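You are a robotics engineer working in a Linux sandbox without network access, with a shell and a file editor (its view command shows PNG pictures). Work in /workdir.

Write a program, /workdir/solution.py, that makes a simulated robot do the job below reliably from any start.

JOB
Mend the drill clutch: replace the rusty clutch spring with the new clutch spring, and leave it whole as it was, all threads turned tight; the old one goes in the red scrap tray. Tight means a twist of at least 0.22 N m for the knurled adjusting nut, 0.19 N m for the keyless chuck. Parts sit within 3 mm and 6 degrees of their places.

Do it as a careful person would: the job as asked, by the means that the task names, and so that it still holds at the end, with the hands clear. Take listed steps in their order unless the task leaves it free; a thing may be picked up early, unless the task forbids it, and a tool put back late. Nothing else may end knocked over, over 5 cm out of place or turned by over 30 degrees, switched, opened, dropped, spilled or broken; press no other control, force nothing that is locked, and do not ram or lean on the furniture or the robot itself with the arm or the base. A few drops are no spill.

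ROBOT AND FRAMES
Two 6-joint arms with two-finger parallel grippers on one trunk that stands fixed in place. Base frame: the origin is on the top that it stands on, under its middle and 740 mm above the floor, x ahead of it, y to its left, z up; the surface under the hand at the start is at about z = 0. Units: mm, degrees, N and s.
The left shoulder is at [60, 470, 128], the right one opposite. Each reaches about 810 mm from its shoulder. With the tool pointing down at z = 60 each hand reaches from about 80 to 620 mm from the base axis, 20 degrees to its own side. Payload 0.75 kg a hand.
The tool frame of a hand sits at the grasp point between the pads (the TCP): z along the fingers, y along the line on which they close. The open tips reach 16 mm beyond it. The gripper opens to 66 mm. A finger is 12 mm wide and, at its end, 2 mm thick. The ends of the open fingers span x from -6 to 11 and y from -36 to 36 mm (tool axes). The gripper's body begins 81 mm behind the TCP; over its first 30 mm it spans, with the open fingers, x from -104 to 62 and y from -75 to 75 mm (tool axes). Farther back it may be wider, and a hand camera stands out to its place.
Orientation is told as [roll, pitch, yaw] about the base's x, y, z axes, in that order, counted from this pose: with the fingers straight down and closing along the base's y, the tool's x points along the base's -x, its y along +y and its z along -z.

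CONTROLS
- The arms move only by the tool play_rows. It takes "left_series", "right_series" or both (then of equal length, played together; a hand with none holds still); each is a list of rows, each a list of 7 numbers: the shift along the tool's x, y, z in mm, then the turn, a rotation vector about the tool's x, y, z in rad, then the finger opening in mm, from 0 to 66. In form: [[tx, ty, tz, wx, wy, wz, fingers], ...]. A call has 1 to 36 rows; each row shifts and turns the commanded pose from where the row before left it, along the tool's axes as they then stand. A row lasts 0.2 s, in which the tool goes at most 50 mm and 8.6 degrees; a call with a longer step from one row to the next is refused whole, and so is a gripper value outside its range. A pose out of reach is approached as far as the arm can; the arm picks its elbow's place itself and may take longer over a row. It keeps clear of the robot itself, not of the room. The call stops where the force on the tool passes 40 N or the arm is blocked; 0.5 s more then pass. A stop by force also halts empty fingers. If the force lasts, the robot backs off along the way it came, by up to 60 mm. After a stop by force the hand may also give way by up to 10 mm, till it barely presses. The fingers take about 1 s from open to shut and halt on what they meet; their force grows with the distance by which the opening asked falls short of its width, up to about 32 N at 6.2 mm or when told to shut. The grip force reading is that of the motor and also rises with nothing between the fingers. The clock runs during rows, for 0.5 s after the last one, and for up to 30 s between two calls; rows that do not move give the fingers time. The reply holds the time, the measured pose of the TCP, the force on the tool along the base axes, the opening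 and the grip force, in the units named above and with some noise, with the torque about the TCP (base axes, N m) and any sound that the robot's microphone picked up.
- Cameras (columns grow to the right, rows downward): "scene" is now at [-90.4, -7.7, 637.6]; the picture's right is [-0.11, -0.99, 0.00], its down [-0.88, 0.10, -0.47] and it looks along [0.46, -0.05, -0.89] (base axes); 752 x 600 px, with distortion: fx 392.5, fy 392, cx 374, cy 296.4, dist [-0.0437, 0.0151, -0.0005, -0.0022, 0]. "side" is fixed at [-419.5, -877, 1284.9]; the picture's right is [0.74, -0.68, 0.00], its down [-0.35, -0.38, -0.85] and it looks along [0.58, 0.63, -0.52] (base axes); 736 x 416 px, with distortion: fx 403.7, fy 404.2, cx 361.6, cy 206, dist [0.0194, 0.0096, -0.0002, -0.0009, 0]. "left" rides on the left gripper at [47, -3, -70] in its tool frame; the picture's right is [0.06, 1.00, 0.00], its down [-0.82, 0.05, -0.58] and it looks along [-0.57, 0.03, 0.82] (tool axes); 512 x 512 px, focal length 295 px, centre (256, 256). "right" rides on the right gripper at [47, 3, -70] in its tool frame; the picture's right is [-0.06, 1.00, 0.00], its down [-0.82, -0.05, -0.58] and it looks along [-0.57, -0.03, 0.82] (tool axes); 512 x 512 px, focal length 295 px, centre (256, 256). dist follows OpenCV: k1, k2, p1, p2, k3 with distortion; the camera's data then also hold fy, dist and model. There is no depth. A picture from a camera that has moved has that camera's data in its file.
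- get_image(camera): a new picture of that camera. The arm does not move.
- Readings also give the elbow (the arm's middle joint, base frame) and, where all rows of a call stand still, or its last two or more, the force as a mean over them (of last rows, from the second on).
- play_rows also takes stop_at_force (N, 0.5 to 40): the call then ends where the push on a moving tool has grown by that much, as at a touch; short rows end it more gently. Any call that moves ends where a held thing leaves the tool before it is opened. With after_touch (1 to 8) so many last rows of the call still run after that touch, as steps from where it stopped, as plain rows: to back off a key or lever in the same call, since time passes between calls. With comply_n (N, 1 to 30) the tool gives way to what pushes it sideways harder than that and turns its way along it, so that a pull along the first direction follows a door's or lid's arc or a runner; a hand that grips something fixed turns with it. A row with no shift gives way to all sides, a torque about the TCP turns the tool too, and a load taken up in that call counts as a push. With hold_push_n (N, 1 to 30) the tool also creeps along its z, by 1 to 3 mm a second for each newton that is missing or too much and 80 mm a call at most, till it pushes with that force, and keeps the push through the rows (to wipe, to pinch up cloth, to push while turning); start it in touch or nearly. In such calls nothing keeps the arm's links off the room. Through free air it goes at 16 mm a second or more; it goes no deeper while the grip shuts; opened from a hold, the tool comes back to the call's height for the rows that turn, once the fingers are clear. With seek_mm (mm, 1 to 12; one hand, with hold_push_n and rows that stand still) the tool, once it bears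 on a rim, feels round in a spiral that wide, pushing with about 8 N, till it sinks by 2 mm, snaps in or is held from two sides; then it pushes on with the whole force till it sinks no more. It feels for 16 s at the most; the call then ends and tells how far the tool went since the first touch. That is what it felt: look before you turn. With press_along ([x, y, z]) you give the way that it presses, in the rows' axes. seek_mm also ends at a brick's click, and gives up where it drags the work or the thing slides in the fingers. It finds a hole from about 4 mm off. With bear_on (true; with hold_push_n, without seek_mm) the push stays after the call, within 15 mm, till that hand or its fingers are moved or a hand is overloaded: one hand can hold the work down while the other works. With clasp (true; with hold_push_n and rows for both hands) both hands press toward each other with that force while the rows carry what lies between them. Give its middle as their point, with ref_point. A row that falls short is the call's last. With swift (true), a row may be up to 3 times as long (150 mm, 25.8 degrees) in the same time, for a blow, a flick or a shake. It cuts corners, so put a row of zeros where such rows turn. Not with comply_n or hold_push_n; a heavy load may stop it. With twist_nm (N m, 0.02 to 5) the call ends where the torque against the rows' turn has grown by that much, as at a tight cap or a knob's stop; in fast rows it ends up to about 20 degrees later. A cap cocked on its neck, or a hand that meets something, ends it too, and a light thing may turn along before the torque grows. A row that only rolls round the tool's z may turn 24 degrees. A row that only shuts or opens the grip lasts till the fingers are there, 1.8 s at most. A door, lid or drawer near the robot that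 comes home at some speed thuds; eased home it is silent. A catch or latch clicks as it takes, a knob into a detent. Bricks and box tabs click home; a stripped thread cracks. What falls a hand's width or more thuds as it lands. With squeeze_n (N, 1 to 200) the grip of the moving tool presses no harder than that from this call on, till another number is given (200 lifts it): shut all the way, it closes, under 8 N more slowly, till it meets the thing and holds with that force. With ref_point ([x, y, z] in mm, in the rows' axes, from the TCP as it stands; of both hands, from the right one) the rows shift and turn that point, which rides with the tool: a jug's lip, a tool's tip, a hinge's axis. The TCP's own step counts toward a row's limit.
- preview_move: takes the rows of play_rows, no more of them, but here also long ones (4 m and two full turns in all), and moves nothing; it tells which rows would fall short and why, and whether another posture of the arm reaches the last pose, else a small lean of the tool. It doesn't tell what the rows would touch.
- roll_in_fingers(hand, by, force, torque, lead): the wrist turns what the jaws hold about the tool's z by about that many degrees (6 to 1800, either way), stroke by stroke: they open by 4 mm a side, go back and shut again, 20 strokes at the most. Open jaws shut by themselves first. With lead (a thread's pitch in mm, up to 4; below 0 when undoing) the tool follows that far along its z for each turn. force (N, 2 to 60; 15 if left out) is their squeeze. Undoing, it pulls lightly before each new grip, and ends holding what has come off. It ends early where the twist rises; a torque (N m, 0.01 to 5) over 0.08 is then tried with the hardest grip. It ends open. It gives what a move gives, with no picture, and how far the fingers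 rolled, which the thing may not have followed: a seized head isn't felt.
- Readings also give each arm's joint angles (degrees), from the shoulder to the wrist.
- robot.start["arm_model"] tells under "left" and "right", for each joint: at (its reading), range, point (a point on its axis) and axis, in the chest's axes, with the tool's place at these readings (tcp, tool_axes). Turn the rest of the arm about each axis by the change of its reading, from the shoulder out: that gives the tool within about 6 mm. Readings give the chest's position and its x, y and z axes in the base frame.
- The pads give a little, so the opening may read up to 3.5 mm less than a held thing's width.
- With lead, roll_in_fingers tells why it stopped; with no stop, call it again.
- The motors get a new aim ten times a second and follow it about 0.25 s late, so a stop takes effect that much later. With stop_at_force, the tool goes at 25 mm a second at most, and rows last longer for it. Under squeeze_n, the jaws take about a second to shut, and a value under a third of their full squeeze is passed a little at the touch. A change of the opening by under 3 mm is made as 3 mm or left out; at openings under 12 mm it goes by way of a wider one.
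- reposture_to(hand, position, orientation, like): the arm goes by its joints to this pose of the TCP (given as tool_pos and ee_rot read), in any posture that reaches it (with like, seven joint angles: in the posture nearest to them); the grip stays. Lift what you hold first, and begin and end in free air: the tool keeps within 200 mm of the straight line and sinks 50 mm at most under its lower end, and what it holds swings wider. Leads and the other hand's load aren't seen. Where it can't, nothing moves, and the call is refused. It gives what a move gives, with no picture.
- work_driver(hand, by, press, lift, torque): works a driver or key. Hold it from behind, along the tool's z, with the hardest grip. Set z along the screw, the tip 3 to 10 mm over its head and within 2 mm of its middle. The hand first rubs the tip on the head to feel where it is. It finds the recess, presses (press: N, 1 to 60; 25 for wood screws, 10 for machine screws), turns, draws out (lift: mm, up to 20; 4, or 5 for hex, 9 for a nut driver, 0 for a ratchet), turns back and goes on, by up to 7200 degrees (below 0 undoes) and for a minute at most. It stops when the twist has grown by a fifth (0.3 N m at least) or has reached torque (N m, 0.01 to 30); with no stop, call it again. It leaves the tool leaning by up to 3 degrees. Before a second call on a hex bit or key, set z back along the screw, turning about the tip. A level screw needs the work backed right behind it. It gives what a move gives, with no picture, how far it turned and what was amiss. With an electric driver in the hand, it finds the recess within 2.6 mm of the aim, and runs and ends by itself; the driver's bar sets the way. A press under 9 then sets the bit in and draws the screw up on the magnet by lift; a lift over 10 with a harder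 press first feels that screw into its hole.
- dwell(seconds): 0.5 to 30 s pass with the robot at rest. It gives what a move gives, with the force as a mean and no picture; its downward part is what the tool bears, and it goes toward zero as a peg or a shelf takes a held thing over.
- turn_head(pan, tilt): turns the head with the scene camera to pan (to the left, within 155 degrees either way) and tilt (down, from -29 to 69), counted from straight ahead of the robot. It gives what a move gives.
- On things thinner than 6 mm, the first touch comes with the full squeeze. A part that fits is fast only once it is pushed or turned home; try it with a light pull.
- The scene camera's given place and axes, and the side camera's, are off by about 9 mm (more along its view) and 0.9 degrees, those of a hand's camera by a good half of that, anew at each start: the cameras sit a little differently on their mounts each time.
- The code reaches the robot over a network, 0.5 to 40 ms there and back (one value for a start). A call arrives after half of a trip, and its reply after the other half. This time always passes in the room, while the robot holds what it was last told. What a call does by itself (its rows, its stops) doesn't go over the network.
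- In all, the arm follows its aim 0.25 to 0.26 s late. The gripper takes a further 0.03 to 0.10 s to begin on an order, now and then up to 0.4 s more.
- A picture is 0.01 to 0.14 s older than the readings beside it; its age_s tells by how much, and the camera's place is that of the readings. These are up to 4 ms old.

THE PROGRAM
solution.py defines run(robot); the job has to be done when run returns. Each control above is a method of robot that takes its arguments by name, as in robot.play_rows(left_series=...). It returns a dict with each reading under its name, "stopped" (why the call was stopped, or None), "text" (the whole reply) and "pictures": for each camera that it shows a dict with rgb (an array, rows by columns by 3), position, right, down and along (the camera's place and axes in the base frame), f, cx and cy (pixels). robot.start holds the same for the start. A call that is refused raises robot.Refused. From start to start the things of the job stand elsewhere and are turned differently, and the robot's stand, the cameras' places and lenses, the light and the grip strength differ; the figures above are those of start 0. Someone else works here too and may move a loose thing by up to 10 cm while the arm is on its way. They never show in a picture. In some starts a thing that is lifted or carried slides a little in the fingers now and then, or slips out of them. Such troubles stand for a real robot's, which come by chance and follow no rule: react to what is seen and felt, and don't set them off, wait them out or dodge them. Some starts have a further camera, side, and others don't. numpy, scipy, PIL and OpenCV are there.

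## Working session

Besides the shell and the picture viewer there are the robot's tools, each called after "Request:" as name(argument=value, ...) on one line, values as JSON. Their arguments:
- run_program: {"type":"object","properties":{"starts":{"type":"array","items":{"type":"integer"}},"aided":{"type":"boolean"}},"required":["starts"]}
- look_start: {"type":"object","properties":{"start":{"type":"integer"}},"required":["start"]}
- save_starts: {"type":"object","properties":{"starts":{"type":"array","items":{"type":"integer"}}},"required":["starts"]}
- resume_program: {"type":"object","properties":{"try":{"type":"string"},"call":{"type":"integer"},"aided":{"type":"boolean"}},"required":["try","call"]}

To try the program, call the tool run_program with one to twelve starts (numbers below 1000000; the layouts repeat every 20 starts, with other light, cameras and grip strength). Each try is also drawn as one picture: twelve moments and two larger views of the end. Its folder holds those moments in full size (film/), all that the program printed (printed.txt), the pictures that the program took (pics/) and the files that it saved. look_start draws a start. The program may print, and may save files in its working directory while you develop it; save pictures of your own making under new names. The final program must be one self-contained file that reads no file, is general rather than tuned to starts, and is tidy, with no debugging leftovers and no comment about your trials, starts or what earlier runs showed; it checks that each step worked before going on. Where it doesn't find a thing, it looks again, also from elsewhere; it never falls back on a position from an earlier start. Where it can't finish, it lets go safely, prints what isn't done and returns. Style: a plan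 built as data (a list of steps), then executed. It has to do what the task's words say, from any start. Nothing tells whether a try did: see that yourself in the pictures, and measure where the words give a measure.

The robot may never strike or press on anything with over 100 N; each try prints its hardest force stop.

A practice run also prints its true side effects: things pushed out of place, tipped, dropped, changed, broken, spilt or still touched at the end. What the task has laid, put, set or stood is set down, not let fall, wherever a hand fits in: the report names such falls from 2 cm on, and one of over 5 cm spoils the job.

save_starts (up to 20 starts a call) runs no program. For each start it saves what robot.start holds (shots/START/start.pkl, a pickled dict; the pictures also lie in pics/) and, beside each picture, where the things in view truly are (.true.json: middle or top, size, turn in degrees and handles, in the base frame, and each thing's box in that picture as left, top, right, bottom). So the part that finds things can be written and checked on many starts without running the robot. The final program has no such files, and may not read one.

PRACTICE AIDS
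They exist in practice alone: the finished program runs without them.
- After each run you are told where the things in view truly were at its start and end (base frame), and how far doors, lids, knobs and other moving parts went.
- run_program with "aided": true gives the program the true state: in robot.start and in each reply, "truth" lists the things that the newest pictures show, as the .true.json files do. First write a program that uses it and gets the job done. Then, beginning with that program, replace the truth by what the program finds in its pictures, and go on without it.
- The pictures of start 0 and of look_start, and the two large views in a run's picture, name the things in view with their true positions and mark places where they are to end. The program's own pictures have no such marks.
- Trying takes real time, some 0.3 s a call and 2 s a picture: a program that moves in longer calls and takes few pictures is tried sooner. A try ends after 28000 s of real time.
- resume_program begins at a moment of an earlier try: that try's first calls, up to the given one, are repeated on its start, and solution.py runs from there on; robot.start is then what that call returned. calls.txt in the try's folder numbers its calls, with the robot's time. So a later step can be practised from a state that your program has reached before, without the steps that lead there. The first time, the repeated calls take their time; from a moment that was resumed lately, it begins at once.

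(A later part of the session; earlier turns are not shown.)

```bash
cd /workdir; cat src/f_job.py
```

```text
# ---------------------------------------------------------------- handling

STROKE_END = 160.0
TURNING_PAD = 1.0
WRIST_FRICTION = 0.12  # N m that a twist reading may owe to the wrist itself
CLEAR_OF_SPINDLE = SPINDLE_TOP + 8


def close_on(arm, part):
    arm.fingers(0, squeeze_n=part.squeeze)
    if not grips(arm, part):
        raise Mishap(f'the fingers missed the {part.name}')


def grips(arm, part):
    return -4.5 < arm.width - 2 * part.radius < 2


def open_for(arm, part):
    arm.fingers(min(WIDE_OPEN, 2 * part.radius + 20))


def take_hold(cell, arm, part):
    """Note that the part between the shut fingers now goes with the hand."""
    place = cell.places.pop(part)
    arm.spin = heading(place) - heading(arm.tool)
    arm.part, arm.hold = part, inverse(arm.tool) @ place @ turn('z', -arm.spin)
    lean = np.degrees(np.arctan2(-arm.hold[0, 2], -arm.hold[2, 2]))
    arm.hold = shift(arm.hold[0, 3], 0, arm.hold[2, 3]) @ turn('y', lean) @ pose(FINGERS_DOWN)


def let_go(cell, arm):
    part = arm.part
    cell.places[part] = shift(*apply(arm.tool, arm.point)) @ turn('z', heading(arm.tool) + arm.spin)
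    arm.part = None
    open_for(arm, part)


def check_hold(arm):
    """See how the part sits in the fingers, since it may have slid; returns the picture."""
    part = arm.part
    if not grips(arm, part):
        raise Mishap(f'the {part.name} slipped out')
    picture = arm.look()
    for slack in (4, 0.6, 4, 4), (10, 0.6, 14, 16):
        quality, found = fit_part(picture, part, inverse(arm.mount) @ arm.hold, slack)
        change = step_between(arm.hold, arm.mount @ found)
        note('hold', part.name, round(quality, 2), (arm.mount @ found)[:3, 3], 'change', change[:3], np.degrees(change[4]), lambda: show(picture, part, found)) #DEV
        if quality > GOOD_MATCH and np.abs(change[:3]).max() < slack[0] - 1:
            break
    if quality < GOOD_MATCH:
        raise Mishap(f'the {part.name} is not seen upright in the fingers')
    arm.hold = arm.mount @ found
    arm.hold[1, 3] = 0
    return picture


def reach_down(cell, arm, part, lean=0.0, pad=3.0):
    """Put the open fingers around a part on the spindle."""
    foot = cell.position(part)
    open_for(arm, part)
    if apart(apply(arm.tool, FINGERTIPS), foot) > 8:
        cell.travel(arm, arm.hand_pose(cell.axis(cell.top + 14), 0, lean, pad))
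        arm.look()
        arm.settle(arm.hand_pose(cell.axis(cell.top + 14), 0, lean, pad), 1.5, 5)
    grip = arm.hand_pose(cell.axis(foot[2] + part.tips), 0, lean, pad)
    arm.move(grip, pace=12)
    quality, seen = cell.match(arm.look(), part, cell.axis(foot[2]), (2, 2, 8, 0))
    if quality < GOOD_MATCH:
        raise Mishap(f'the {part.name} is not seen on the spindle')
    if abs(seen[2] - foot[2]) > 3:
        cell.move_record(part, cell.axis(seen[2]))
    arm.settle(arm.hand_pose(cell.axis(cell.position(part)[2] + part.tips), 0, lean, pad))


def lift_off(cell, arm):
    """Draw the held part up the spindle till it is clear."""
    roll = heading(arm.tool) - arm.azimuth(cell.axis(0))
    arm.move(arm.carry_pose(cell.axis(CLEAR_OF_SPINDLE + 4), roll), pace=8)
    if apply(arm.tool, arm.point)[2] < SPINDLE_TOP:
        raise Mishap(f'the {arm.part.name} does not come off')


def take_off(cell, part, destination):
    arm, lean = cell.carrier(cell.axis(CLEAR_OF_SPINDLE + part.tips), *destination)
    cell.use(arm)
    reach_down(cell, arm, part, lean)
    close_on(arm, part)
    take_hold(cell, arm, part)
    lift_off(cell, arm)
    return arm


def pick_up(cell, part, destination):
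    """Pick a loose part up, checking its place all the way down."""
    arm, _ = cell.carrier(cell.position(part), *destination)
    cell.use(arm)
    arm.fingers(WIDE_OPEN)
    cell.find(arm, part)
    if cell.carrier(cell.position(part), *destination)[0] is not arm and arm.lean_for(cell.position(part)):
        raise Mishap(f'the {part.name} lies nearer the other arm')
    lean = max(map(arm.lean_for, (cell.position(part), *destination)))
    _, roll = cell.best_grip(arm, [cell.position(part) + part.tips * UP], lean,
                             (part, SCRAP_TRAY, SPARES_TRAY))

    def around(z):
        return arm.hand_pose(cell.position(part) + z * UP, roll, lean)

    def has_moved(slack):
        quality, seen = cell.match(arm.look(), part, cell.position(part), slack)
        if quality < GOOD_MATCH:
            raise Mishap(f'the {part.name} is no longer where it was')
        moved = apart(seen, cell.position(part)) > 2.5
        cell.move_record(part, seen)
        return moved

    cell.travel(arm, around(part.height + 25))
    has_moved((14, 14, 0, 0))
    open_for(arm, part)
    for _ in range(3):
        arm.settle(around(part.height + 10), 1.5, 5)
        if not has_moved((10, 10, 0, 0)):
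            break
    arm.move(around(part.tips + 2), pace=10)
    has_moved((6, 6, 2, 0))
    arm.settle(around(part.tips), 1.0)
    close_on(arm, part)
    take_hold(cell, arm, part)
    arm.move(shift(z=25) @ arm.tool, pace=10)
    check_hold(arm)
    return arm


def fetch(cell, part, *destination):
    """The arm that holds a part, after taking it from wherever it is."""
    take = take_off if cell.on_spindle(part) else pick_up
    return cell.holder(part) or take(cell, part, destination)


def set_down(cell, arm, foot, roll):
    """Lower the held part till it stands, let go and come up."""
    part = arm.part
    arm.move(arm.carry_pose(foot + 8 * UP, roll), pace=12)
    for push in 2, 5:
        arm.move(arm.carry_pose(foot - UP, roll), pace=4, push=push)
        if apply(arm.tool, arm.point)[2] < foot[2] + 2:
            break
    if not grips(arm, part) or apply(arm.tool, arm.point)[2] > foot[2] + 8:
        raise Mishap(f'the {part.name} did not come down to its place')
    arm.relax()
    let_go(cell, arm)
    cell.move_record(part, at_height(cell.position(part), foot[2]))
    arm.move(shift(z=part.height + 20) @ arm.tool, pace=15)
    quality, seen = cell.match(arm.look(), part, cell.position(part), (8, 8, 0, 0))
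    if quality < GOOD_MATCH:
        raise Mishap(f'the {part.name} does not stand where it was put')
    cell.move_record(part, seen)


def regrip(cell, arm, part, angle):
    """Turn the open hand back around a part on the spindle, and grip it again."""
    open_for(arm, part)
    tips = cell.axis(cell.position(part)[2] + part.tips)
    arm.goal = arm.joints_for(arm.hand_pose(tips, arm.joints[5] + arm.model[5], pad=0))
    if arm.roll_to(angle):
        raise Mishap(f'the open hand met something at the {part.name}')
    arm.learn_sag(0.5)
    arm.settle(arm.hand_pose(tips, angle + arm.model[5], pad=TURNING_PAD), 1.2, 2.0, 2)
    close_on(arm, part)


def turns_from_seat(cell, part):
    return (cell.position(part)[2] - part.seat) / part.pitch


def turn_part(cell, arm, part, degrees, **options):
    """Turn a gripped part off (above 0) or on, following its thread; returns why it stopped."""
    begin, foot = arm.joints[5], cell.position(part)[2]

    def foot_after(angle):
        return np.clip(foot + part.pitch * angle / 360, part.seat, part.entered)

    stop = arm.roll_to(arm.goal[5] + degrees, foot_after(degrees) - foot, **options)
    cell.move_record(part, cell.axis(foot_after(arm.joints[5] - begin)))
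    if not grips(arm, part):
        raise Mishap(f'the fingers slid off the {part.name}')
    return stop


def tighten(cell, arm, part):
    """Turn on in small steps till the twist is well above tight, or the wrist is at its end."""
    firm = 0
    while arm.goal[5] > -STROKE_END - 6 and firm < 4:
        if turn_part(cell, arm, part, -5 if arm.twist < 0.2 else -1.5, push=2):
            return False
        firm += arm.twist > part.tight + WRIST_FRICTION
        if arm.twist > part.tight + 2 * WRIST_FRICTION:
            return True
    return firm >= 4


# ---------------------------------------------------------------- the steps

def survey(cell):
    """Find the drill and the trays."""
    for picture in cell.overviews():
        if cell.drill is None:
            near_robot = BENCH[(BENCH[:, 0] > 0) & (apart(BENCH, 0) < 560)]
            score, drill = search(picture, DRILL_MARKS, near_robot, range(0, 360, 12))
            note('drill seen', score, drill[:3, 3], heading(drill)) #DEV
            if score > 0.6:
                _, cell.drill = search(picture, DRILL_MARKS, places_near(drill[:3, 3], 12, 3),
                                       heading(drill) + np.arange(-9, 10, 3))
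        for tray in SCRAP_TRAY, SPARES_TRAY:
            score, place = search(picture, tray.marks, BENCH, TRAY_YAWS)
            note('tray seen', tray.name, score, place[:2, 3]) #DEV
            if score > 0.86:
                cell.places.setdefault(tray, place)
        if cell.drill is not None and len(cell.places) == 2:
            break
    else:
        raise Failure('the drill and both trays were not found')
    for part in OLD_SPRING, NUT, COLLAR, CHUCK:
        cell.places[part] = cell.drill @ shift(z=part.seat)
    cell.move_record(NEW_SPRING, at_height(cell.position(SPARES_TRAY), TRAY_FLOOR))
    cell.worker = min(cell.arms, key=lambda arm: apart(arm.shoulder, cell.axis(0)))


def unscrew(cell, part):
    """Undo a threaded part till a light pull lifts it, and draw it off."""
    arm = cell.worker
    if not cell.on_spindle(part):
        return
    cell.use(arm)
    reach_down(cell, arm, part, pad=TURNING_PAD)
    for _ in range(int(part.turns) + 5):
        regrip(cell, arm, part, -STROKE_END)
        if turn_part(cell, arm, part, STROKE_END - arm.goal[5]):
            raise Mishap(f'the {part.name} does not turn')
        if turns_from_seat(cell, part) > part.turns - 0.1:
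            gripped = arm.tool
            arm.move(shift(z=9) @ gripped, pace=4)
            if arm.tool[2, 3] > gripped[2, 3] + 4 and grips(arm, part):
                cell.places[part] = arm.tool @ inverse(gripped) @ cell.places[part]
                take_hold(cell, arm, part)
                lift_off(cell, arm)
                return
            arm.relax()
    raise Failure(f'the {part.name} does not come off')


def park(cell, part):
    """Stand a part on a free place of the bench."""
    arm = fetch(cell, part)
    spot, roll = cell.parking_spot(arm, part)
    cell.travel(arm, arm.carry_pose(spot + 45 * UP, roll))
    check_hold(arm)
    set_down(cell, arm, spot, roll)


def scrap(cell, part):
    """Lay a part in the middle of the scrap tray."""
    arm = fetch(cell, part, cell.position(SCRAP_TRAY))
    check_hold(arm)
    if not any(cell.spot_tray(picture, SCRAP_TRAY, LOOSE_THING_RANGE * (1 + count // 2))
               for count, picture in enumerate(cell.views(arm, cell.position(SCRAP_TRAY)))):
        raise Failure('the scrap tray was not found')
    middle = at_height(cell.position(SCRAP_TRAY), TRAY_FLOOR)
    _, roll = cell.best_grip(arm, [middle + part.tips * UP], tilt(arm.hold), (SCRAP_TRAY,))
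    for height in 70, 35:
        cell.travel(arm, arm.carry_pose(middle + height * UP, roll))
        score, place = fit_tray(check_hold(arm), SCRAP_TRAY, cell.places[SCRAP_TRAY])
        note('tray close', score, place[:2, 3], wrap(heading(place))) #DEV
        if score < 0.65 or apart(place[:3, 3], middle) > 15:
            raise Mishap('the scrap tray is no longer where it was')
        middle = at_height(place[:3, 3], TRAY_FLOOR)
    set_down(cell, arm, middle, roll)


def put_on(cell, part):
    """Lower a part onto the spindle, and leave it lying loose there."""
    arm = fetch(cell, part, cell.axis(CLEAR_OF_SPINDLE + part.tips))
    above = cell.axis(CLEAR_OF_SPINDLE)
    roll = wrap(heading(cell.drill) - arm.spin - arm.azimuth(above)) if part is COLLAR else 0
    cell.travel(arm, arm.carry_pose(above + 6 * UP, roll))
    check_hold(arm)
    arm.settle(arm.carry_pose(above, roll))
    check_hold(arm)
    arm.settle(arm.carry_pose(above, roll))
    for push in 2, 5:
        arm.move(arm.carry_pose(cell.axis(part.entered - 1), roll), pace=5, push=push)
        if apply(arm.tool, arm.point)[2] < part.entered + 2:
            break
    else:
        raise Mishap(f'the {part.name} does not go down the spindle')
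    arm.relax()
    let_go(cell, arm)
    cell.move_record(part, cell.axis(part.entered))
    quality, seen = cell.match(arm.look(), part, cell.axis(part.entered), (2, 2, 8, 0))
    if quality < GOOD_MATCH or seen[2] > part.entered + 3:
        raise Mishap(f'the {part.name} does not lie in its place on the spindle')


def screw_on(cell, part):
    """Run a threaded part down to its seat, and tighten it."""
    arm = cell.worker
    cell.use(arm)
    reach_down(cell, arm, part, pad=TURNING_PAD)
    for _ in range(int(part.turns) + 5):
        regrip(cell, arm, part, STROKE_END)
        free_run = min(arm.goal[5] + STROKE_END, 360 * turns_from_seat(cell, part) - 45)
        if free_run > 10 and turn_part(cell, arm, part, -free_run, push=2, twist_nm=0.35):
            cell.move_record(part, cell.axis(part.seat))
        elif turns_from_seat(cell, part) < 0.2 and tighten(cell, arm, part):
            break
    else:
        raise Mishap(f'the {part.name} turns without getting tight')
    open_for(arm, part)
    cell.move_record(part, cell.axis(part.seat))
    arm.roll_to(0)
    quality, seen = cell.match(arm.look(), part, cell.axis(part.seat), (1.5, 1.5, 10, 0))
    if quality < GOOD_MATCH or abs(seen[2] - part.seat) > 3:
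        raise Failure(f'the {part.name} is tight but not on its seat')


def snap_on(cell, part):
    """Press a part that lies loose on its seat till it snaps home."""
    arm = cell.worker
    cell.use(arm)
    reach_down(cell, arm, part)
    cell.heard = ''
    close_on(arm, part)
    gripped = arm.tool
    for push in range(12, 40, 4):
        arm.move(gripped, push=push)
        if 'snap' in cell.heard:
            break
    arm.relax()
    open_for(arm, part)
    if 'snap' not in cell.heard:
        raise Mishap(f'the {part.name} did not snap home')
    cell.move_record(part, cell.axis(part.seat))


def withdraw(cell):
    for arm in cell.arms:
        cell.rest(arm)


PLAN = [
    ('find the drill and the trays', survey),
    ('unscrew the chuck', unscrew, CHUCK),
    ('set the chuck aside', park, CHUCK),
    ('pull the collar off and set it aside', park, COLLAR),
    ('unscrew the adjusting nut', unscrew, NUT),
    ('set the nut aside', park, NUT),
    ('put the rusty spring in the scrap tray', scrap, OLD_SPRING),
    ('put the new spring on', put_on, NEW_SPRING),
    ('put the nut on', put_on, NUT),
    ('screw the nut tight', screw_on, NUT),
    ('put the collar on', put_on, COLLAR),
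    ('press the collar home', snap_on, COLLAR),
    ('put the chuck on', put_on, CHUCK),
    ('screw the chuck tight', screw_on, CHUCK),
    ('clear the hands', withdraw),
]
ATTEMPTS = 4


def recover(cell):
    """After a mishap, give up a part that has slipped out, and free the hands."""
    for arm in cell.arms:
        if arm.part is not None and not grips(arm, arm.part):
            part = arm.part
            let_go(cell, arm)
            cell.move_record(part, at_height(cell.position(part), 0))
        if arm.part is None and arm.opening < WIDE_OPEN:
            arm.fingers(WIDE_OPEN)


def perform(cell, step, *arguments):
    for _ in range(ATTEMPTS):
        try:
            return step(cell, *arguments)
        except Mishap as mishap:
            print(f'Setback: {mishap}.')
            note('MISHAP', mishap) #DEV
            recover(cell)
    raise Failure('it went wrong again and again')


def run(robot):
    cell = Cell(robot)
    for index, (title, *step) in enumerate(PLAN):
        note('=====', title) #DEV
        try:
            perform(cell, *step)
        except Failure as failure:
            print(f'Could not {title}: {failure}.')
            print('Not done: ' + '; '.join(entry[0] for entry in PLAN[index:]) + '.')
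            return
    print('The new spring is in, the drill is whole and tight, and the old spring is scrapped.')
```

```bash
cd /workdir; cat src/c_vision.py src/d_arm.py
```

```text
# ---------------------------------------------------------------- pictures

GOOD_MATCH = 0.3


class Picture:
    """A picture with its colours balanced on the green mat and sorted into classes."""

    def __init__(self, data):
        rgb = np.asarray(data['rgb'], np.float32).copy()
        red, green, blue = rgb[::3, ::3].reshape(-1, 3).T
        mat = (green > 1.5 * red) & (green > 1.08 * blue) & (green > 45)
        if mat.sum() > 500:
            rgb *= np.float32([54, 110, 88]) / np.median(np.c_[red, green, blue][mat], axis=0)
        red, green, blue = cv2.split(cv2.GaussianBlur(rgb, (0, 0), 0.7))
        cool, bluish = (green - red) / (green + red + 12), (blue - green) / (blue + green + 12)
        plain = ramp(np.abs(cool), 0.2, 0.13) * ramp(np.abs(bluish), 0.16, 0.1)
        classes = {
            'green': ramp(cool, 0.13, 0.2) * ramp(bluish, 0.02, -0.03),
            'blue': ramp(bluish, 0.09, 0.16) * ramp(cool, 0.05, 0.12),
            'red': ramp(cool, -0.28, -0.38),
            'brass': ramp(bluish, -0.2, -0.3) * ramp(cool, -0.3, -0.22),
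            'rust': ramp(cool, -0.12, -0.18) * ramp(cool, -0.46, -0.38),
            'plain': plain,
            'grey': plain * ramp((red + green + blue) / 3, 60, 80),
        }
        classes['coloured'] = np.max([classes[name] for name in ('green', 'blue', 'red')], axis=0)
        self.classes = {**classes, **{'not ' + name: 1 - c for name, c in classes.items()}}
        self.rgb, self.cool = rgb, cool
        self.size = np.array(rgb.shape[1::-1])
        self.focal = np.array([data['f'], data.get('fy', data['f'])], float)
        self.centre = np.array([data['cx'], data['cy']]) - 0.5
        self.distortion = data.get('dist')
        self.pose = from_axes([data['right'], data['down'], data['along']], data['position'])
        self.blockers = []  # solids in front of the scene, each with its pose in camera axes
        self.clear = np.ones(rgb.shape[:2], bool)

    def project(self, points):
        """Pixels of points that are given in the camera's axes."""
        flat = np.clip(points[..., :2] / np.maximum(points[..., 2:], 1e-3), -3, 3)
        if self.distortion is not None:
            k1, k2, p1, p2 = self.distortion[:4]
            x, y = flat[..., :1], flat[..., 1:]
            r2 = np.minimum(x * x + y * y, 2)
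            flat = (flat * (1 + k1 * r2 + k2 * r2 * r2 + 2 * p1 * y + 2 * p2 * x)
                    + r2 * np.array([p2, p1]))
        return self.centre + self.focal * flat

    def within(self, pixels):
        return ((pixels > 3) & (pixels < self.size - 4)).all(-1)

    def sample(self, image, pixels):
        """Interpolate an image at a table of pixels."""
        return cv2.remap(image, pixels.astype(np.float32), None, cv2.INTER_LINEAR,
                         borderMode=cv2.BORDER_REPLICATE)

    def share(self, colour, points):
        """How far each group of points in the base frame shows a colour; unseen ones add doubt."""
        pixels = self.project(apply(inverse(self.pose), points))
        x, y = np.moveaxis(np.clip(pixels.round().astype(int), 0, self.size - 1), -1, 0)
        seen = self.within(pixels) & self.clear[y, x]
        return np.average(np.where(seen, self.classes[colour][y, x], 0.3), axis=-1,
                          weights=np.where(seen, 1, 0.25))

    def mask(self, blockers):
        """Rule out the pixels that these solids cover."""
        pixels = grid(*(np.arange(2, length, 4) for length in self.size))
        far = 1000 * np.c_[(pixels - self.centre) / self.focal, np.ones(len(pixels))]
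        coarse = self.unblocked(far, blockers).reshape(self.size[0] // 4, -1).T
        self.clear &= coarse.repeat(4, axis=0).repeat(4, axis=1)

    def unblocked(self, points, blockers=None):
        free = self.within(self.project(points))
        for solid, frame in blockers or self.blockers:
            back = np.linalg.inv(frame)
            free &= ~solid.hides(back[:3, 3], apply(back, points), 1.5)
        return free

    def normals(self, points, tangents):
        along = self.project(points + 1e-3 * tangents) - self.project(points)
        return along[:, ::-1] * [1, -1] / (np.linalg.norm(along, axis=1)[:, None] + 1e-12)

    def trace(self, pixels, normals, colours, reach):
        """Find the border of two colours along each normal; tell where, and whether it is."""
        offsets = np.arange(-reach - 4, reach + 5)
        lines = pixels[:, None] + normals[:, None] * offsets[:, None]
        inner, outer = (self.sample(self.classes[colour], lines) for colour in colours)
        gate = ((inner[:, :-8] + inner[:, 1:-7] + inner[:, 2:-6])
                * (outer[:, 6:-2] + outer[:, 7:-1] + outer[:, 8:]) / 9)
        shades = self.sample(self.rgb, lines)
        jump = np.linalg.norm(shades[:, 5:-3] - shades[:, 3:-5], axis=2)
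        jump /= jump.max(1, keepdims=True) + 1e-6
        merit = (gate > 0.6) * (gate + 0.5 * jump) * (1 - 0.3 * np.abs(offsets[4:-4]) / reach)
        found = pixels + normals * offsets[4:-4][merit.argmax(1)][:, None]
        image = 100 * self.cool if colours[0] == 'grey' else self.rgb
        for _ in range(2):
            lines = found[:, None] + normals[:, None] * np.arange(-3.5, 3.6, 0.5)[:, None]
            shades = np.atleast_3d(self.sample(image, lines))
            shades = shades - shades[:, :3].mean(1, keepdims=True)
            span = shades[:, -3:].mean(1, keepdims=True)
            crossed = np.clip((shades * span).sum(2) / ((span * span).sum(2) + 1e-6), 0, 1)
            found = found + normals * 0.5 * (0.5 - crossed[:, 2:-2]).sum(1, keepdims=True)
        return found - normals * EDGE_BIAS[colours[0]], (merit.max(1) > 0) & self.within(found)

    def edge_tensor(self, blur):
        smooth = cv2.GaussianBlur(np.sqrt(self.rgb), (0, 0), blur)
        dx, dy = (cv2.Sobel(smooth, -1, *order, scale=blur / 8) for order in ((1, 0), (0, 1)))
        return np.dstack([(dx * dx).sum(2), (dx * dy).sum(2), (dy * dy).sum(2)])


def search(picture, marks, places, yaws=(0,)):
    """The score and pose of the best among these places and yaws for a thing's marks."""
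    best = 0.0, None
    for yaw in yaws:
        scores = np.mean([picture.share(colour, places[:, None] + apply(turn('z', yaw), points))
                          for colour, points in marks], axis=0)
        if best[1] is None or scores.max() > best[0]:
            top = places[scores.argmax()]
            alike = (scores > scores.max() - 0.01) & (apart(places, top) < 20)
            best = scores.max(), shift(*places[alike].mean(0)) @ turn('z', yaw)
    return best


def places_near(centre, reach, spacing):
    offsets = np.arange(-reach, reach + spacing / 2, spacing)
    return centre + grid(offsets, offsets, [0])


def fit_tray(picture, tray, place):
    """Refine a tray's place by the colours on both sides of its outline; returns score and pose."""
    def attempt(turned, reach, margin):
        eye = apply(inverse(turned), picture.pose[:3, 3])
        points, runs = tray.body.outline(eye, 12 / np.linalg.norm(eye))
        out = np.cross(runs, points - eye)
        out *= margin * np.sign((out * points).sum(1))[:, None] / np.linalg.norm(out, axis=1)[:, None]
        marks = [(tray.colour, points - out), ('not ' + tray.colour, points + out)]
        return search(picture, marks, places_near(turned[:3, 3], reach, margin), [heading(turned)])

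    for reach, margin, swings in (42, 6, range(0, 180, 10)), (6, 3, range(-6, 7, 2)):
        score, place = max((attempt(place @ turn('z', swing), reach, margin) for swing in swings),
                           key=lambda result: result[0])
    return score, place


def drill_curves(picture, camera):
    """The visible outlines of the plate and clamps for a camera in the drill's frame."""
    eye = camera[:3, 3]
    for solid in DRILL:
        if solid.colours:
            points, tangents = solid.outline(eye, 4 / picture.focal[0])
            seen = picture.unblocked(apply(inverse(camera), points))
            for other in DRILL:
                if other is not solid:
                    seen &= ~other.hides(eye, points)
            yield points[seen], tangents[seen], solid.colours


def finger_curves(opening):
    """The outlines of both fingers in the tool frame."""
    shares = np.linspace(0, 0.95, 30), np.linspace(0.2, 0.8, 5), np.linspace(0.08, 1, 22)
    for side in 1, -1:
        corners = (FINGER + [0, opening / 2, 0]) * [1, side, 1]
        for start, run, share in zip(corners, np.diff(corners, axis=0), shares):
            tangents = np.tile(run * side, (len(share), 1))
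            yield start + run * share[:, None], tangents, ('plain', 'coloured')


@dataclass
class Fix:
    """A measured camera pose, its information matrix, and the edge points behind it."""
    camera: np.ndarray
    information: np.ndarray
    support: int
    expected: int


def fit_camera(picture, curves, guess, reaches, spread=(15, 0.1)):
    """Move the camera from a guess till the curves for that camera lie on their edges."""
    prior = np.diag(np.repeat(spread, 3) ** -2.0)
    camera = guess
    for reach in reaches:
        matches, expected = [], 0
        for points, tangents, colours in curves(camera):
            if len(points):
                local = apply(inverse(camera), points)
                normals = picture.normals(local, tangents @ camera[:3, :3])
                found, good = picture.trace(picture.project(local), normals, colours, reach)
                matches.append(np.c_[points, found, normals][good])
                expected += len(points)
        if sum(map(len, matches)) < 12:
            return Fix(guess, np.zeros((6, 6)), 0, expected)
        points, found, normals = np.split(np.vstack(matches), [3, 5], axis=1)
        for sweep in range(5):
            local = apply(inverse(camera), points)
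            miss = ((picture.project(local) - found) * normals).sum(1)
            slope = np.c_[normals, -(normals * local[:, :2]).sum(1) / local[:, 2]]
            slope *= picture.focal[0] / local[:, 2:]
            jacobian = -np.c_[slope, np.cross(local, slope)]
            weight = (1 + (miss / max(0.6, reach / (2 + sweep))) ** 2) ** -2 * 40 / (1 + reach ** 2)
            information = jacobian.T @ (jacobian * weight[:, None])
            pull = jacobian.T @ (weight * miss) + prior @ step_between(guess, camera)
            camera = camera @ motion(-np.linalg.solve(information + prior, pull))
    return Fix(camera, information, int((np.abs(miss) < 1).sum()), expected)


def fit_camera_widely(picture, curves, guess, swing):
    """Fit from several guesses, turned by up to swing (rad), and keep the best supported."""
    turns = (0, 0), (swing, 0), (-swing, 0), (0, swing), (0, -swing)
    return max((fit_camera(picture, curves, guess @ motion(np.r_[0, 0, 0, by, 0]),
                           (24, 16, 10, 6, 4, 3)) for by in turns), key=lambda fix: fix.support)


def fit_part(picture, part, guess, slack):
    """Match a part's rims and outline near a guess of its pose in the camera's axes.

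    slack limits the search along the part's x, y and z, and in degrees about its y.
    Returns the mean edge strength (0 to 1) and the pose.
    """
    slack = np.array(slack, float)
    pixel = np.linalg.norm(guess[:3, 3]) / picture.focal[0]
    best, reach, quality = np.zeros(4), slack, 0.0
    for blur in 2.4, 1.4, 0.9:
        placed = guess @ shift(*best[:3]) @ turn('y', best[3])
        eye = inverse(placed)[:3, 3]
        points = np.vstack([circle(radius, z, 48) for radius, z in part.rims])
        tangents = np.cross(UP, points)
        seen = ~part.body.hides(eye, points, -0.7)
        flanks, runs = part.body.outline(eye, 0.02)
        steep = np.abs(runs[:, 2]) > 5
        points, tangents = np.r_[points[seen], flanks[steep]], np.r_[tangents[seen], runs[steep]]
        seen = picture.unblocked(apply(placed, points))
        if seen.sum() < 20:
            return 0.0, guess
        points = points[seen]
        nx, ny = picture.normals(apply(placed, points), tangents[seen] @ placed[:3, :3].T).T
        across, along = np.c_[nx * nx, 2 * nx * ny, ny * ny], np.c_[ny * ny, -2 * nx * ny, nx * nx]
        spacing = blur ** 1.5 * pixel * np.array([0.8, 0.8, 1.2, 2.5])
        counts = np.minimum(np.ceil(reach / spacing), 20)
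        trials = best + grid(*(np.arange(-n, n + 1) for n in counts)) * reach / np.maximum(counts, 1)
        tensor, scores = picture.edge_tensor(blur), []
        for batch in np.array_split(trials, len(trials) // 1000 + 1):
            rots = Rotation.from_rotvec(np.radians(batch[:, 3:]) * [0, 1, 0]).as_matrix()
            moved = points @ rots.transpose(0, 2, 1) + batch[:, None, :3]
            edges = picture.sample(tensor, picture.project(apply(guess, moved)))
            strong, weak = (np.sqrt(np.abs((edges * way).sum(2))) for way in (across, along))
            strength = np.maximum(strong - weak, 0)
            scores.append((strength / (strength + 0.4)).mean(1))
        scores = np.concatenate(scores)
        favoured = scores - 0.01 * ((trials / np.maximum(slack, 1)) ** 2).sum(1)
        best, quality = trials[favoured.argmax()], scores[favoured.argmax()]
        reach = np.minimum(slack, 1.3 * spacing)
    return quality, guess @ shift(*best[:3]) @ turn('y', best[3])


# ---------------------------------------------------------------- the arms

MOVING_JOINTS = [0, 1, 3, 4, 5, 6]
FINGERTIPS = np.array([0.0, 0.0, 16.0])
STRETCH = 598.0  # the longest useful distance from shoulder to wrist
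ROLL_LIMIT = 172.0
WIDE_OPEN = 66.0
STIFFNESS = np.array([3000, 3700, 3500, 3000, 4000, np.inf])  # N mm per degree

# The arm model's unknowns: joint offsets, the shoulder's place and lean, the camera's mount.
MODEL_SPREAD = np.r_[6, 2, 2, 5, 2, 3, 40, 40, 4, np.radians([0.6, 0.6, 0.3]),
                     4, 4, 4, np.radians([0.6] * 3)]


class Arm:
    """One arm: its true pose as calibrated from pictures, and moves that allow for its play."""

    def __init__(self, cell, side):
        start, sign = cell.robot.start, 1 if side == 'left' else -1
        model = start['arm_model'][side]
        chest = from_axes(start['chest axes'], start['chest position'])
        self.cell, self.side = cell, side
        self.pivots = apply(chest, np.array(model['point'])[MOVING_JOINTS])
        axes = np.array(model['axis'])[MOVING_JOINTS] @ chest[:3, :3].T
        self.signs = np.r_[np.sign(axes[0, 2]), 1, 1, 1, 1, np.sign(axes[5, 2])]
        self.axes = axes * (self.signs / np.linalg.norm(axes, axis=1))[:, None]
        self.zero = self.signs * np.take(model['at'], MOVING_JOINTS)
        self.zero_tool = chest @ from_axes(model['tool_axes'], model['tcp'])
        self.shoulder = self.pivots[1]
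        self.hand_length = np.linalg.norm(self.zero_tool[:3, 3] - self.pivots[4])
        self.design_mount = shift(47.2, -2.9 * sign, -70.2) @ turn('xyz', [-35.1, 0, 90 - 3.45 * sign])
        self.model = np.zeros(18)
        self.drill_fixes, self.finger_fixes = [], []
        self.read(start)
        self.goal, self.aim, self.in_step = self.joints, self.joints, False
        self.sag = np.zeros(6)
        self.opening = self.width
        self.part = self.hold = None  # what is in the fingers, and its pose in the tool frame
        self.spin = 0.0  # how far that part is turned against the tool

    # Kinematics

    def forward(self, joints):
        """The nominal tool pose, and its Jacobian in the tool's axes per degree."""
        rots = Rotation.from_rotvec(self.axes * np.radians(joints - self.zero)[:, None]).as_matrix()
        link, axes, pivots = np.eye(4), [], []
        for rot, axis, pivot in zip(rots, self.axes, self.pivots):
            axes.append(link[:3, :3] @ axis)
            pivots.append(apply(link, pivot))
            link = link @ pose(rot, pivot - rot @ pivot)
        tool = link @ self.zero_tool
        rates = np.cross(axes, tool[:3, 3] - pivots) @ tool[:3, :3], axes @ tool[:3, :3]
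        return tool, np.radians(np.hstack(rates).T)

    def backward(self, target, seed):
        joints, scale = np.array(seed, float), np.repeat([1, 200], 3)
        for _ in range(40):
            tool, jacobian = self.forward(joints)
            jacobian *= scale[:, None]
            change = np.linalg.solve(jacobian.T @ jacobian + 1e-3 * np.eye(6),
                                     jacobian.T @ (scale * step_between(tool, target)))
            joints += change * min(1, 12 / (np.abs(change).max() + 1e-9))
            if np.abs(change).max() < 1e-3:
                break
        return joints

    @property
    def stand(self):
        return shift(*self.shoulder) @ motion(self.model[6:12]) @ shift(*-self.shoulder)

    @property
    def mount(self):
        return self.design_mount @ motion(self.model[12:])

    def tool_at(self, joints):
        return self.stand @ self.forward(joints + self.model[:6])[0]

    @property
    def tool(self):
        return self.tool_at(self.joints)

    @property
    def point(self):
        """What is steered, in the tool frame: the foot of a held part, else the fingertips."""
        return FINGERTIPS if self.part is None else self.hold[:3, 3]

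    def azimuth(self, position):
        return bearing(position - apply(self.stand, self.shoulder))

    def reaches(self, target):
        wrist = apply(inverse(self.stand) @ target, [0, 0, -self.hand_length])
        return np.linalg.norm(wrist - self.shoulder) < STRETCH

    def upright(self, position, roll=0.0):
        """An upright frame at a position that faces away from the shoulder, but for the roll."""
        return shift(*position) @ turn('z', self.azimuth(position) + roll)

    def hand_pose(self, tips, roll=0.0, lean=0.0, pad=3.0):
        """The tool pose with the fingertips at a place, so far along their pads."""
        return (self.upright(tips, roll) @ turn('y', -lean) @ pose(FINGERS_DOWN)
                @ shift(*-FINGERTIPS) @ shift(x=-pad))

    def carry_pose(self, foot, roll=0.0):
        """The tool pose that holds the part upright with its foot at a place."""
        return self.upright(foot, roll) @ inverse(self.hold)

    def lean_for(self, tips):
        """The least outward lean with which the fingertips reach a place."""
        return next((lean for lean in range(45) if self.reaches(self.hand_pose(tips, 0, lean))), 90)

    def joints_for(self, target):
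        """The joint readings for a tool pose, which leans outward if it is out of reach."""
        point = apply(target, self.point)
        azimuth = self.azimuth(point)
        pivot = shift(*point) @ turn('z', azimuth)
        for lean in np.arange(0, 60, 0.5):
            leaning = pivot @ turn('y', -lean) @ inverse(pivot) @ target
            if self.reaches(leaning):
                seed = [azimuth, 0, 80, 0, 85, wrap(heading(target) - azimuth)]
                return self.backward(inverse(self.stand) @ leaning, seed) - self.model[:6]
        raise Failure(f'the {self.side} arm does not reach {point.round()}')

    # Calibration

    def calibrate(self):
        """Fit the arm's model to all camera fixes, trusting those from like postures most."""
        def weights(fix, mm, degrees):
            floor = np.diag(np.repeat([mm, np.radians(degrees)], 3) ** -2.0)
            return floor - floor @ np.linalg.solve(fix.information + floor, floor)

        for _ in range(3):
            terms, mount, stand = [], self.mount, self.stand
            for fix in self.finger_fixes:
                terms.append((np.eye(6, 18, 12), step_between(mount, fix.camera),
                              weights(fix, 0.3, 0.2)))
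            for joints, fix in self.drill_fixes:
                tool, rates = self.forward(joints + self.model[:6])
                camera = stand @ tool @ mount
                unlike = np.linalg.norm((joints - self.joints) * [1, 1, 0.7, 1, 0.7, 0.15])
                jacobian = np.c_[adjoint(inverse(mount)) @ rates,
                                 adjoint(inverse(camera) @ shift(*self.shoulder)), np.eye(6)]
                terms.append((jacobian, step_between(camera, fix.camera),
                              weights(fix, 0.3 + 0.015 * unlike, 0.07 + 0.003 * unlike)))
            normal, pull = np.diag(MODEL_SPREAD ** -2), -self.model / MODEL_SPREAD ** 2
            for jacobian, miss, weight in terms:
                weight = weight / np.sqrt(1 + miss @ weight @ miss / 12)
                normal += jacobian.T @ weight @ jacobian
                pull += jacobian.T @ weight @ miss
            self.model += np.linalg.solve(normal, pull)

    def look(self):
        """Take a picture, and learn from the fingers and the drill in it."""
        picture = self.cell.picture(self.side)
        if self.part is None and len(self.finger_fixes) < 6:
            self.learn_fingers(picture)
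        view = inverse(self.mount)
        picture.blockers = [(FINGER_BODY, view @ np.diag([1, side, 1, 1]) @ shift(y=self.width / 2))
                            for side in (1, -1)]
        if self.part is not None:
            picture.blockers.append((self.part.body, view @ self.hold))
        picture.pose = self.tool @ self.mount
        picture.mask(picture.blockers)
        if self.cell.drill is not None:
            self.learn_drill(picture, self.cell.drill)
        picture.pose = self.tool @ self.mount
        del picture.blockers[2:]
        if self.drill_fixes:
            picture.mask([(solid, inverse(picture.pose) @ self.cell.drill) for solid in DRILL])
            self.cell.learn_bench(picture)
        return picture

    def learn_fingers(self, picture):
        def curves(_):
            return finger_curves(self.width)

        if self.finger_fixes:
            fix = fit_camera(picture, curves, self.mount, (8, 5, 3), (4, 0.01))
        else:
            fix = fit_camera(picture, curves, self.mount, (40, 28, 18, 10, 5, 3), (4, 0.01))
        note('finger fix', fix.support) #DEV
        if fix.support > 45:
            self.finger_fixes.append(fix)
            self.calibrate()

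    def learn_drill(self, picture, drill):
        if self.drill_fixes:
            fix = fit_camera(picture, lambda camera: drill_curves(picture, camera),
                             inverse(drill) @ picture.pose,
                             (16, 10, 6, 4, 3) if len(self.drill_fixes) < 4 else (7, 4, 3))
        else:
            fix = sight_drill(picture, places_near(drill[:3, 3], 72, 12),
                              heading(drill) + np.arange(-16, 17, 8))
        note('drill', fix.support, fix.expected, lambda: fixerr(self, drill @ fix.camera, picture)) #DEV
        if fix.support > max(40, 0.55 * fix.expected):
            fix.camera = drill @ fix.camera
            self.drill_fixes.append((self.joints, fix))
            self.calibrate()

    # Readings and commands

    def read(self, reply):
        told = turn('xyz', reply[self.side + '_ee_rot']) @ pose(FINGERS_DOWN)
        told[:3, 3] = reply[self.side + '_tool_pos']
        angles = np.take(reply[self.side + '_joint angles'], MOVING_JOINTS)
        self.joints = self.backward(told, self.signs * angles)
        self.width = reply[self.side + '_width']
        self.twist = reply[self.side + '_torque'][2]

    def send(self, rows, **options):
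        """Play rows; returns why they were stopped, or None."""
        for first in range(0, len(rows), 36):
            series = np.array(rows[first:first + 36], float).tolist()
            reply = self.cell.call('play_rows', **{self.side + '_series': series}, **options)
            if reply['stopped'] or 'short by' in reply['text']:
                self.goal, self.aim, self.in_step = self.joints, self.joints, False
                return reply['stopped'] or 'out of reach'
        return None

    def get_in_step(self):
        """Rows build on the commanded pose, which a stop leaves unknown: set it outright."""
        if not self.in_step:
            self.aim = self.aim_for(self.joints, self.joints)
            tool = self.forward(self.aim)[0]
            angles = Rotation.from_matrix(tool[:3, :3] @ FINGERS_DOWN).as_euler('xyz', degrees=True)
            self.cell.call('reposture_to', hand=self.side, position=tool[:3, 3].tolist(),
                           orientation=angles.tolist(),
                           like=np.insert(self.signs * self.aim, 2, 0).tolist())
            self.in_step = True

    def aim_for(self, goal, now, push=0.0):
        """The command that brings the sagging, sticking joints to a goal and then pushes down."""
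        tool, jacobian = self.forward(goal)
        far = (np.linalg.norm((tool[:3, 3] - self.shoulder)[:2]) - 400) / 100
        droop = np.array([0, -0.88 - 0.25 * far, -0.49 - 0.06 * far, 0, 0.04, 0])
        play = np.array([0.19, 0.74 + 0.19 * far, 0.47, 0.2, 0.25, 0.2])
        lead = play * np.clip((goal - now) / [0.05, 0.1, 0.15, 0.08, 0.3, 0.1], -1, 1)
        load = np.degrees(jacobian[:3].T @ (-push * tool[2, :3])) / STIFFNESS
        aim = goal + droop + self.sag + lead + load
        aim[5] = np.clip(aim[5], -ROLL_LIMIT, ROLL_LIMIT)
        return aim

    def rows_to(self, aim):
        """The rows from the present command to a new one."""
        first, last = self.forward(self.aim)[0], self.forward(aim)[0]
        count = int(max(np.linalg.norm(last[:3, 3] - first[:3, 3]) / 45,
                        np.abs(aim - self.aim)[3:].sum() / 8,
                        np.degrees(np.linalg.norm(step_between(first, last)[3:])) / 8)) + 1
        tools = [self.forward(joints)[0] for joints in np.linspace(self.aim, aim, count + 1)]
        self.aim = aim
        return [[*step_between(*pair), self.opening] for pair in zip(tools, tools[1:])]

    def between(self, first, second, share):
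        """The joints on the way between two postures, with the tool going round the shoulder."""
        x, y, z = np.transpose([self.forward(joints)[0][:3, 3] - self.shoulder
                                for joints in (first, second)])
        radius, angle, height = np.array([np.hypot(x, y), np.unwrap(np.arctan2(y, x)), z]) @ [
            1 - share, share]
        joints = first + (second - first) * share
        tool = self.forward(joints)[0]
        tool[:3, 3] = self.shoulder + [radius * np.cos(angle), radius * np.sin(angle), height]
        return self.backward(tool, joints)

    def move(self, *targets, pace=30.0, push=0.0):
        """Go through tool poses at a pace in mm a row."""
        self.get_in_step()
        rows, now = [], self.joints
        for target in targets:
            begin, self.goal = now, self.joints_for(target)
            way = self.forward(self.goal)[0][:3, 3] - self.forward(begin)[0][:3, 3]
            count = int(np.linalg.norm(way) / pace) + 1
            for share in np.arange(1, count + 1) / count:
                joints = self.between(begin, self.goal, share)
                rows += self.rows_to(self.aim_for(joints, now, push))
                now = joints
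        rows += [[0] * 6 + [self.opening]] * (len(rows) > 2)
        stop = self.send(rows)
        note('move', self.side, len(rows), apply(self.tool, self.point), 'miss', self.miss(target), self.goal - self.joints, stop) #DEV
        if stop:
            raise Mishap(f'the {self.side} arm was stopped: {stop}')

    def miss(self, target):
        return apply(self.tool, self.point) - apply(target, self.point)

    def settle(self, target, within=0.7, height=1.2, tries=4):
        """Correct the pose in free air till the steered point is on its target."""
        for _ in range(tries):
            miss = self.miss(target)
            askew = np.abs(self.joints_for(target) - self.joints)[3:].max()
            if np.hypot(*miss[:2]) < within and abs(miss[2]) < height and askew < 1.5:
                break
            self.move(target)
            self.learn_sag(0.35)

    def learn_sag(self, gain):
        self.sag[:5] = np.clip(self.sag + gain * (self.goal - self.joints), -0.6, 0.6)[:5]

    def roll_to(self, angle, rise=0.0, push=0.0, **options):
        """Turn the wrist joint, anticlockwise from above as it grows; returns why it stopped."""
        self.get_in_step()
        rows = self.rows_to(self.aim_for(self.goal, self.goal, push))
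        degrees = angle - self.aim[5]
        count = int(abs(degrees) / 21) + 1
        rows += [[0, 0, -rise / count, 0, 0, -np.radians(degrees / count), self.opening]] * count
        rolled = np.r_[self.goal[:5], angle], np.r_[self.aim[:5], angle]
        self.goal, self.aim = (self.backward(self.forward(joints)[0] @ shift(z=-rise), joints)
                               for joints in rolled)
        stop = self.send(rows, **options)
        note('roll', self.side, angle, round(self.joints[5], 1), apply(self.tool, self.point), self.goal - self.joints, 'w', self.width, 'T', self.twist, stop) #DEV
        return stop

    def relax(self):
        """Stop pressing on anything, without moving."""
        self.get_in_step()
        self.goal = self.joints
        self.send(self.rows_to(self.aim_for(self.goal, self.goal)))

    def fingers(self, opening, **options):
        self.opening = opening
        self.send([[0] * 6 + [opening]], **options)
        note('fingers', opening, self.width, apply(self.tool, FINGERTIPS)) #DEV


def sight_drill(picture, places, yaws):
    """Search for the drill by its colours, then fix the camera in the drill's frame."""
    _, rough = search(picture, DRILL_MARKS, places, yaws)
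    return fit_camera_widely(picture, lambda camera: drill_curves(picture, camera),
                             inverse(rough) @ picture.pose, 0.03)
```

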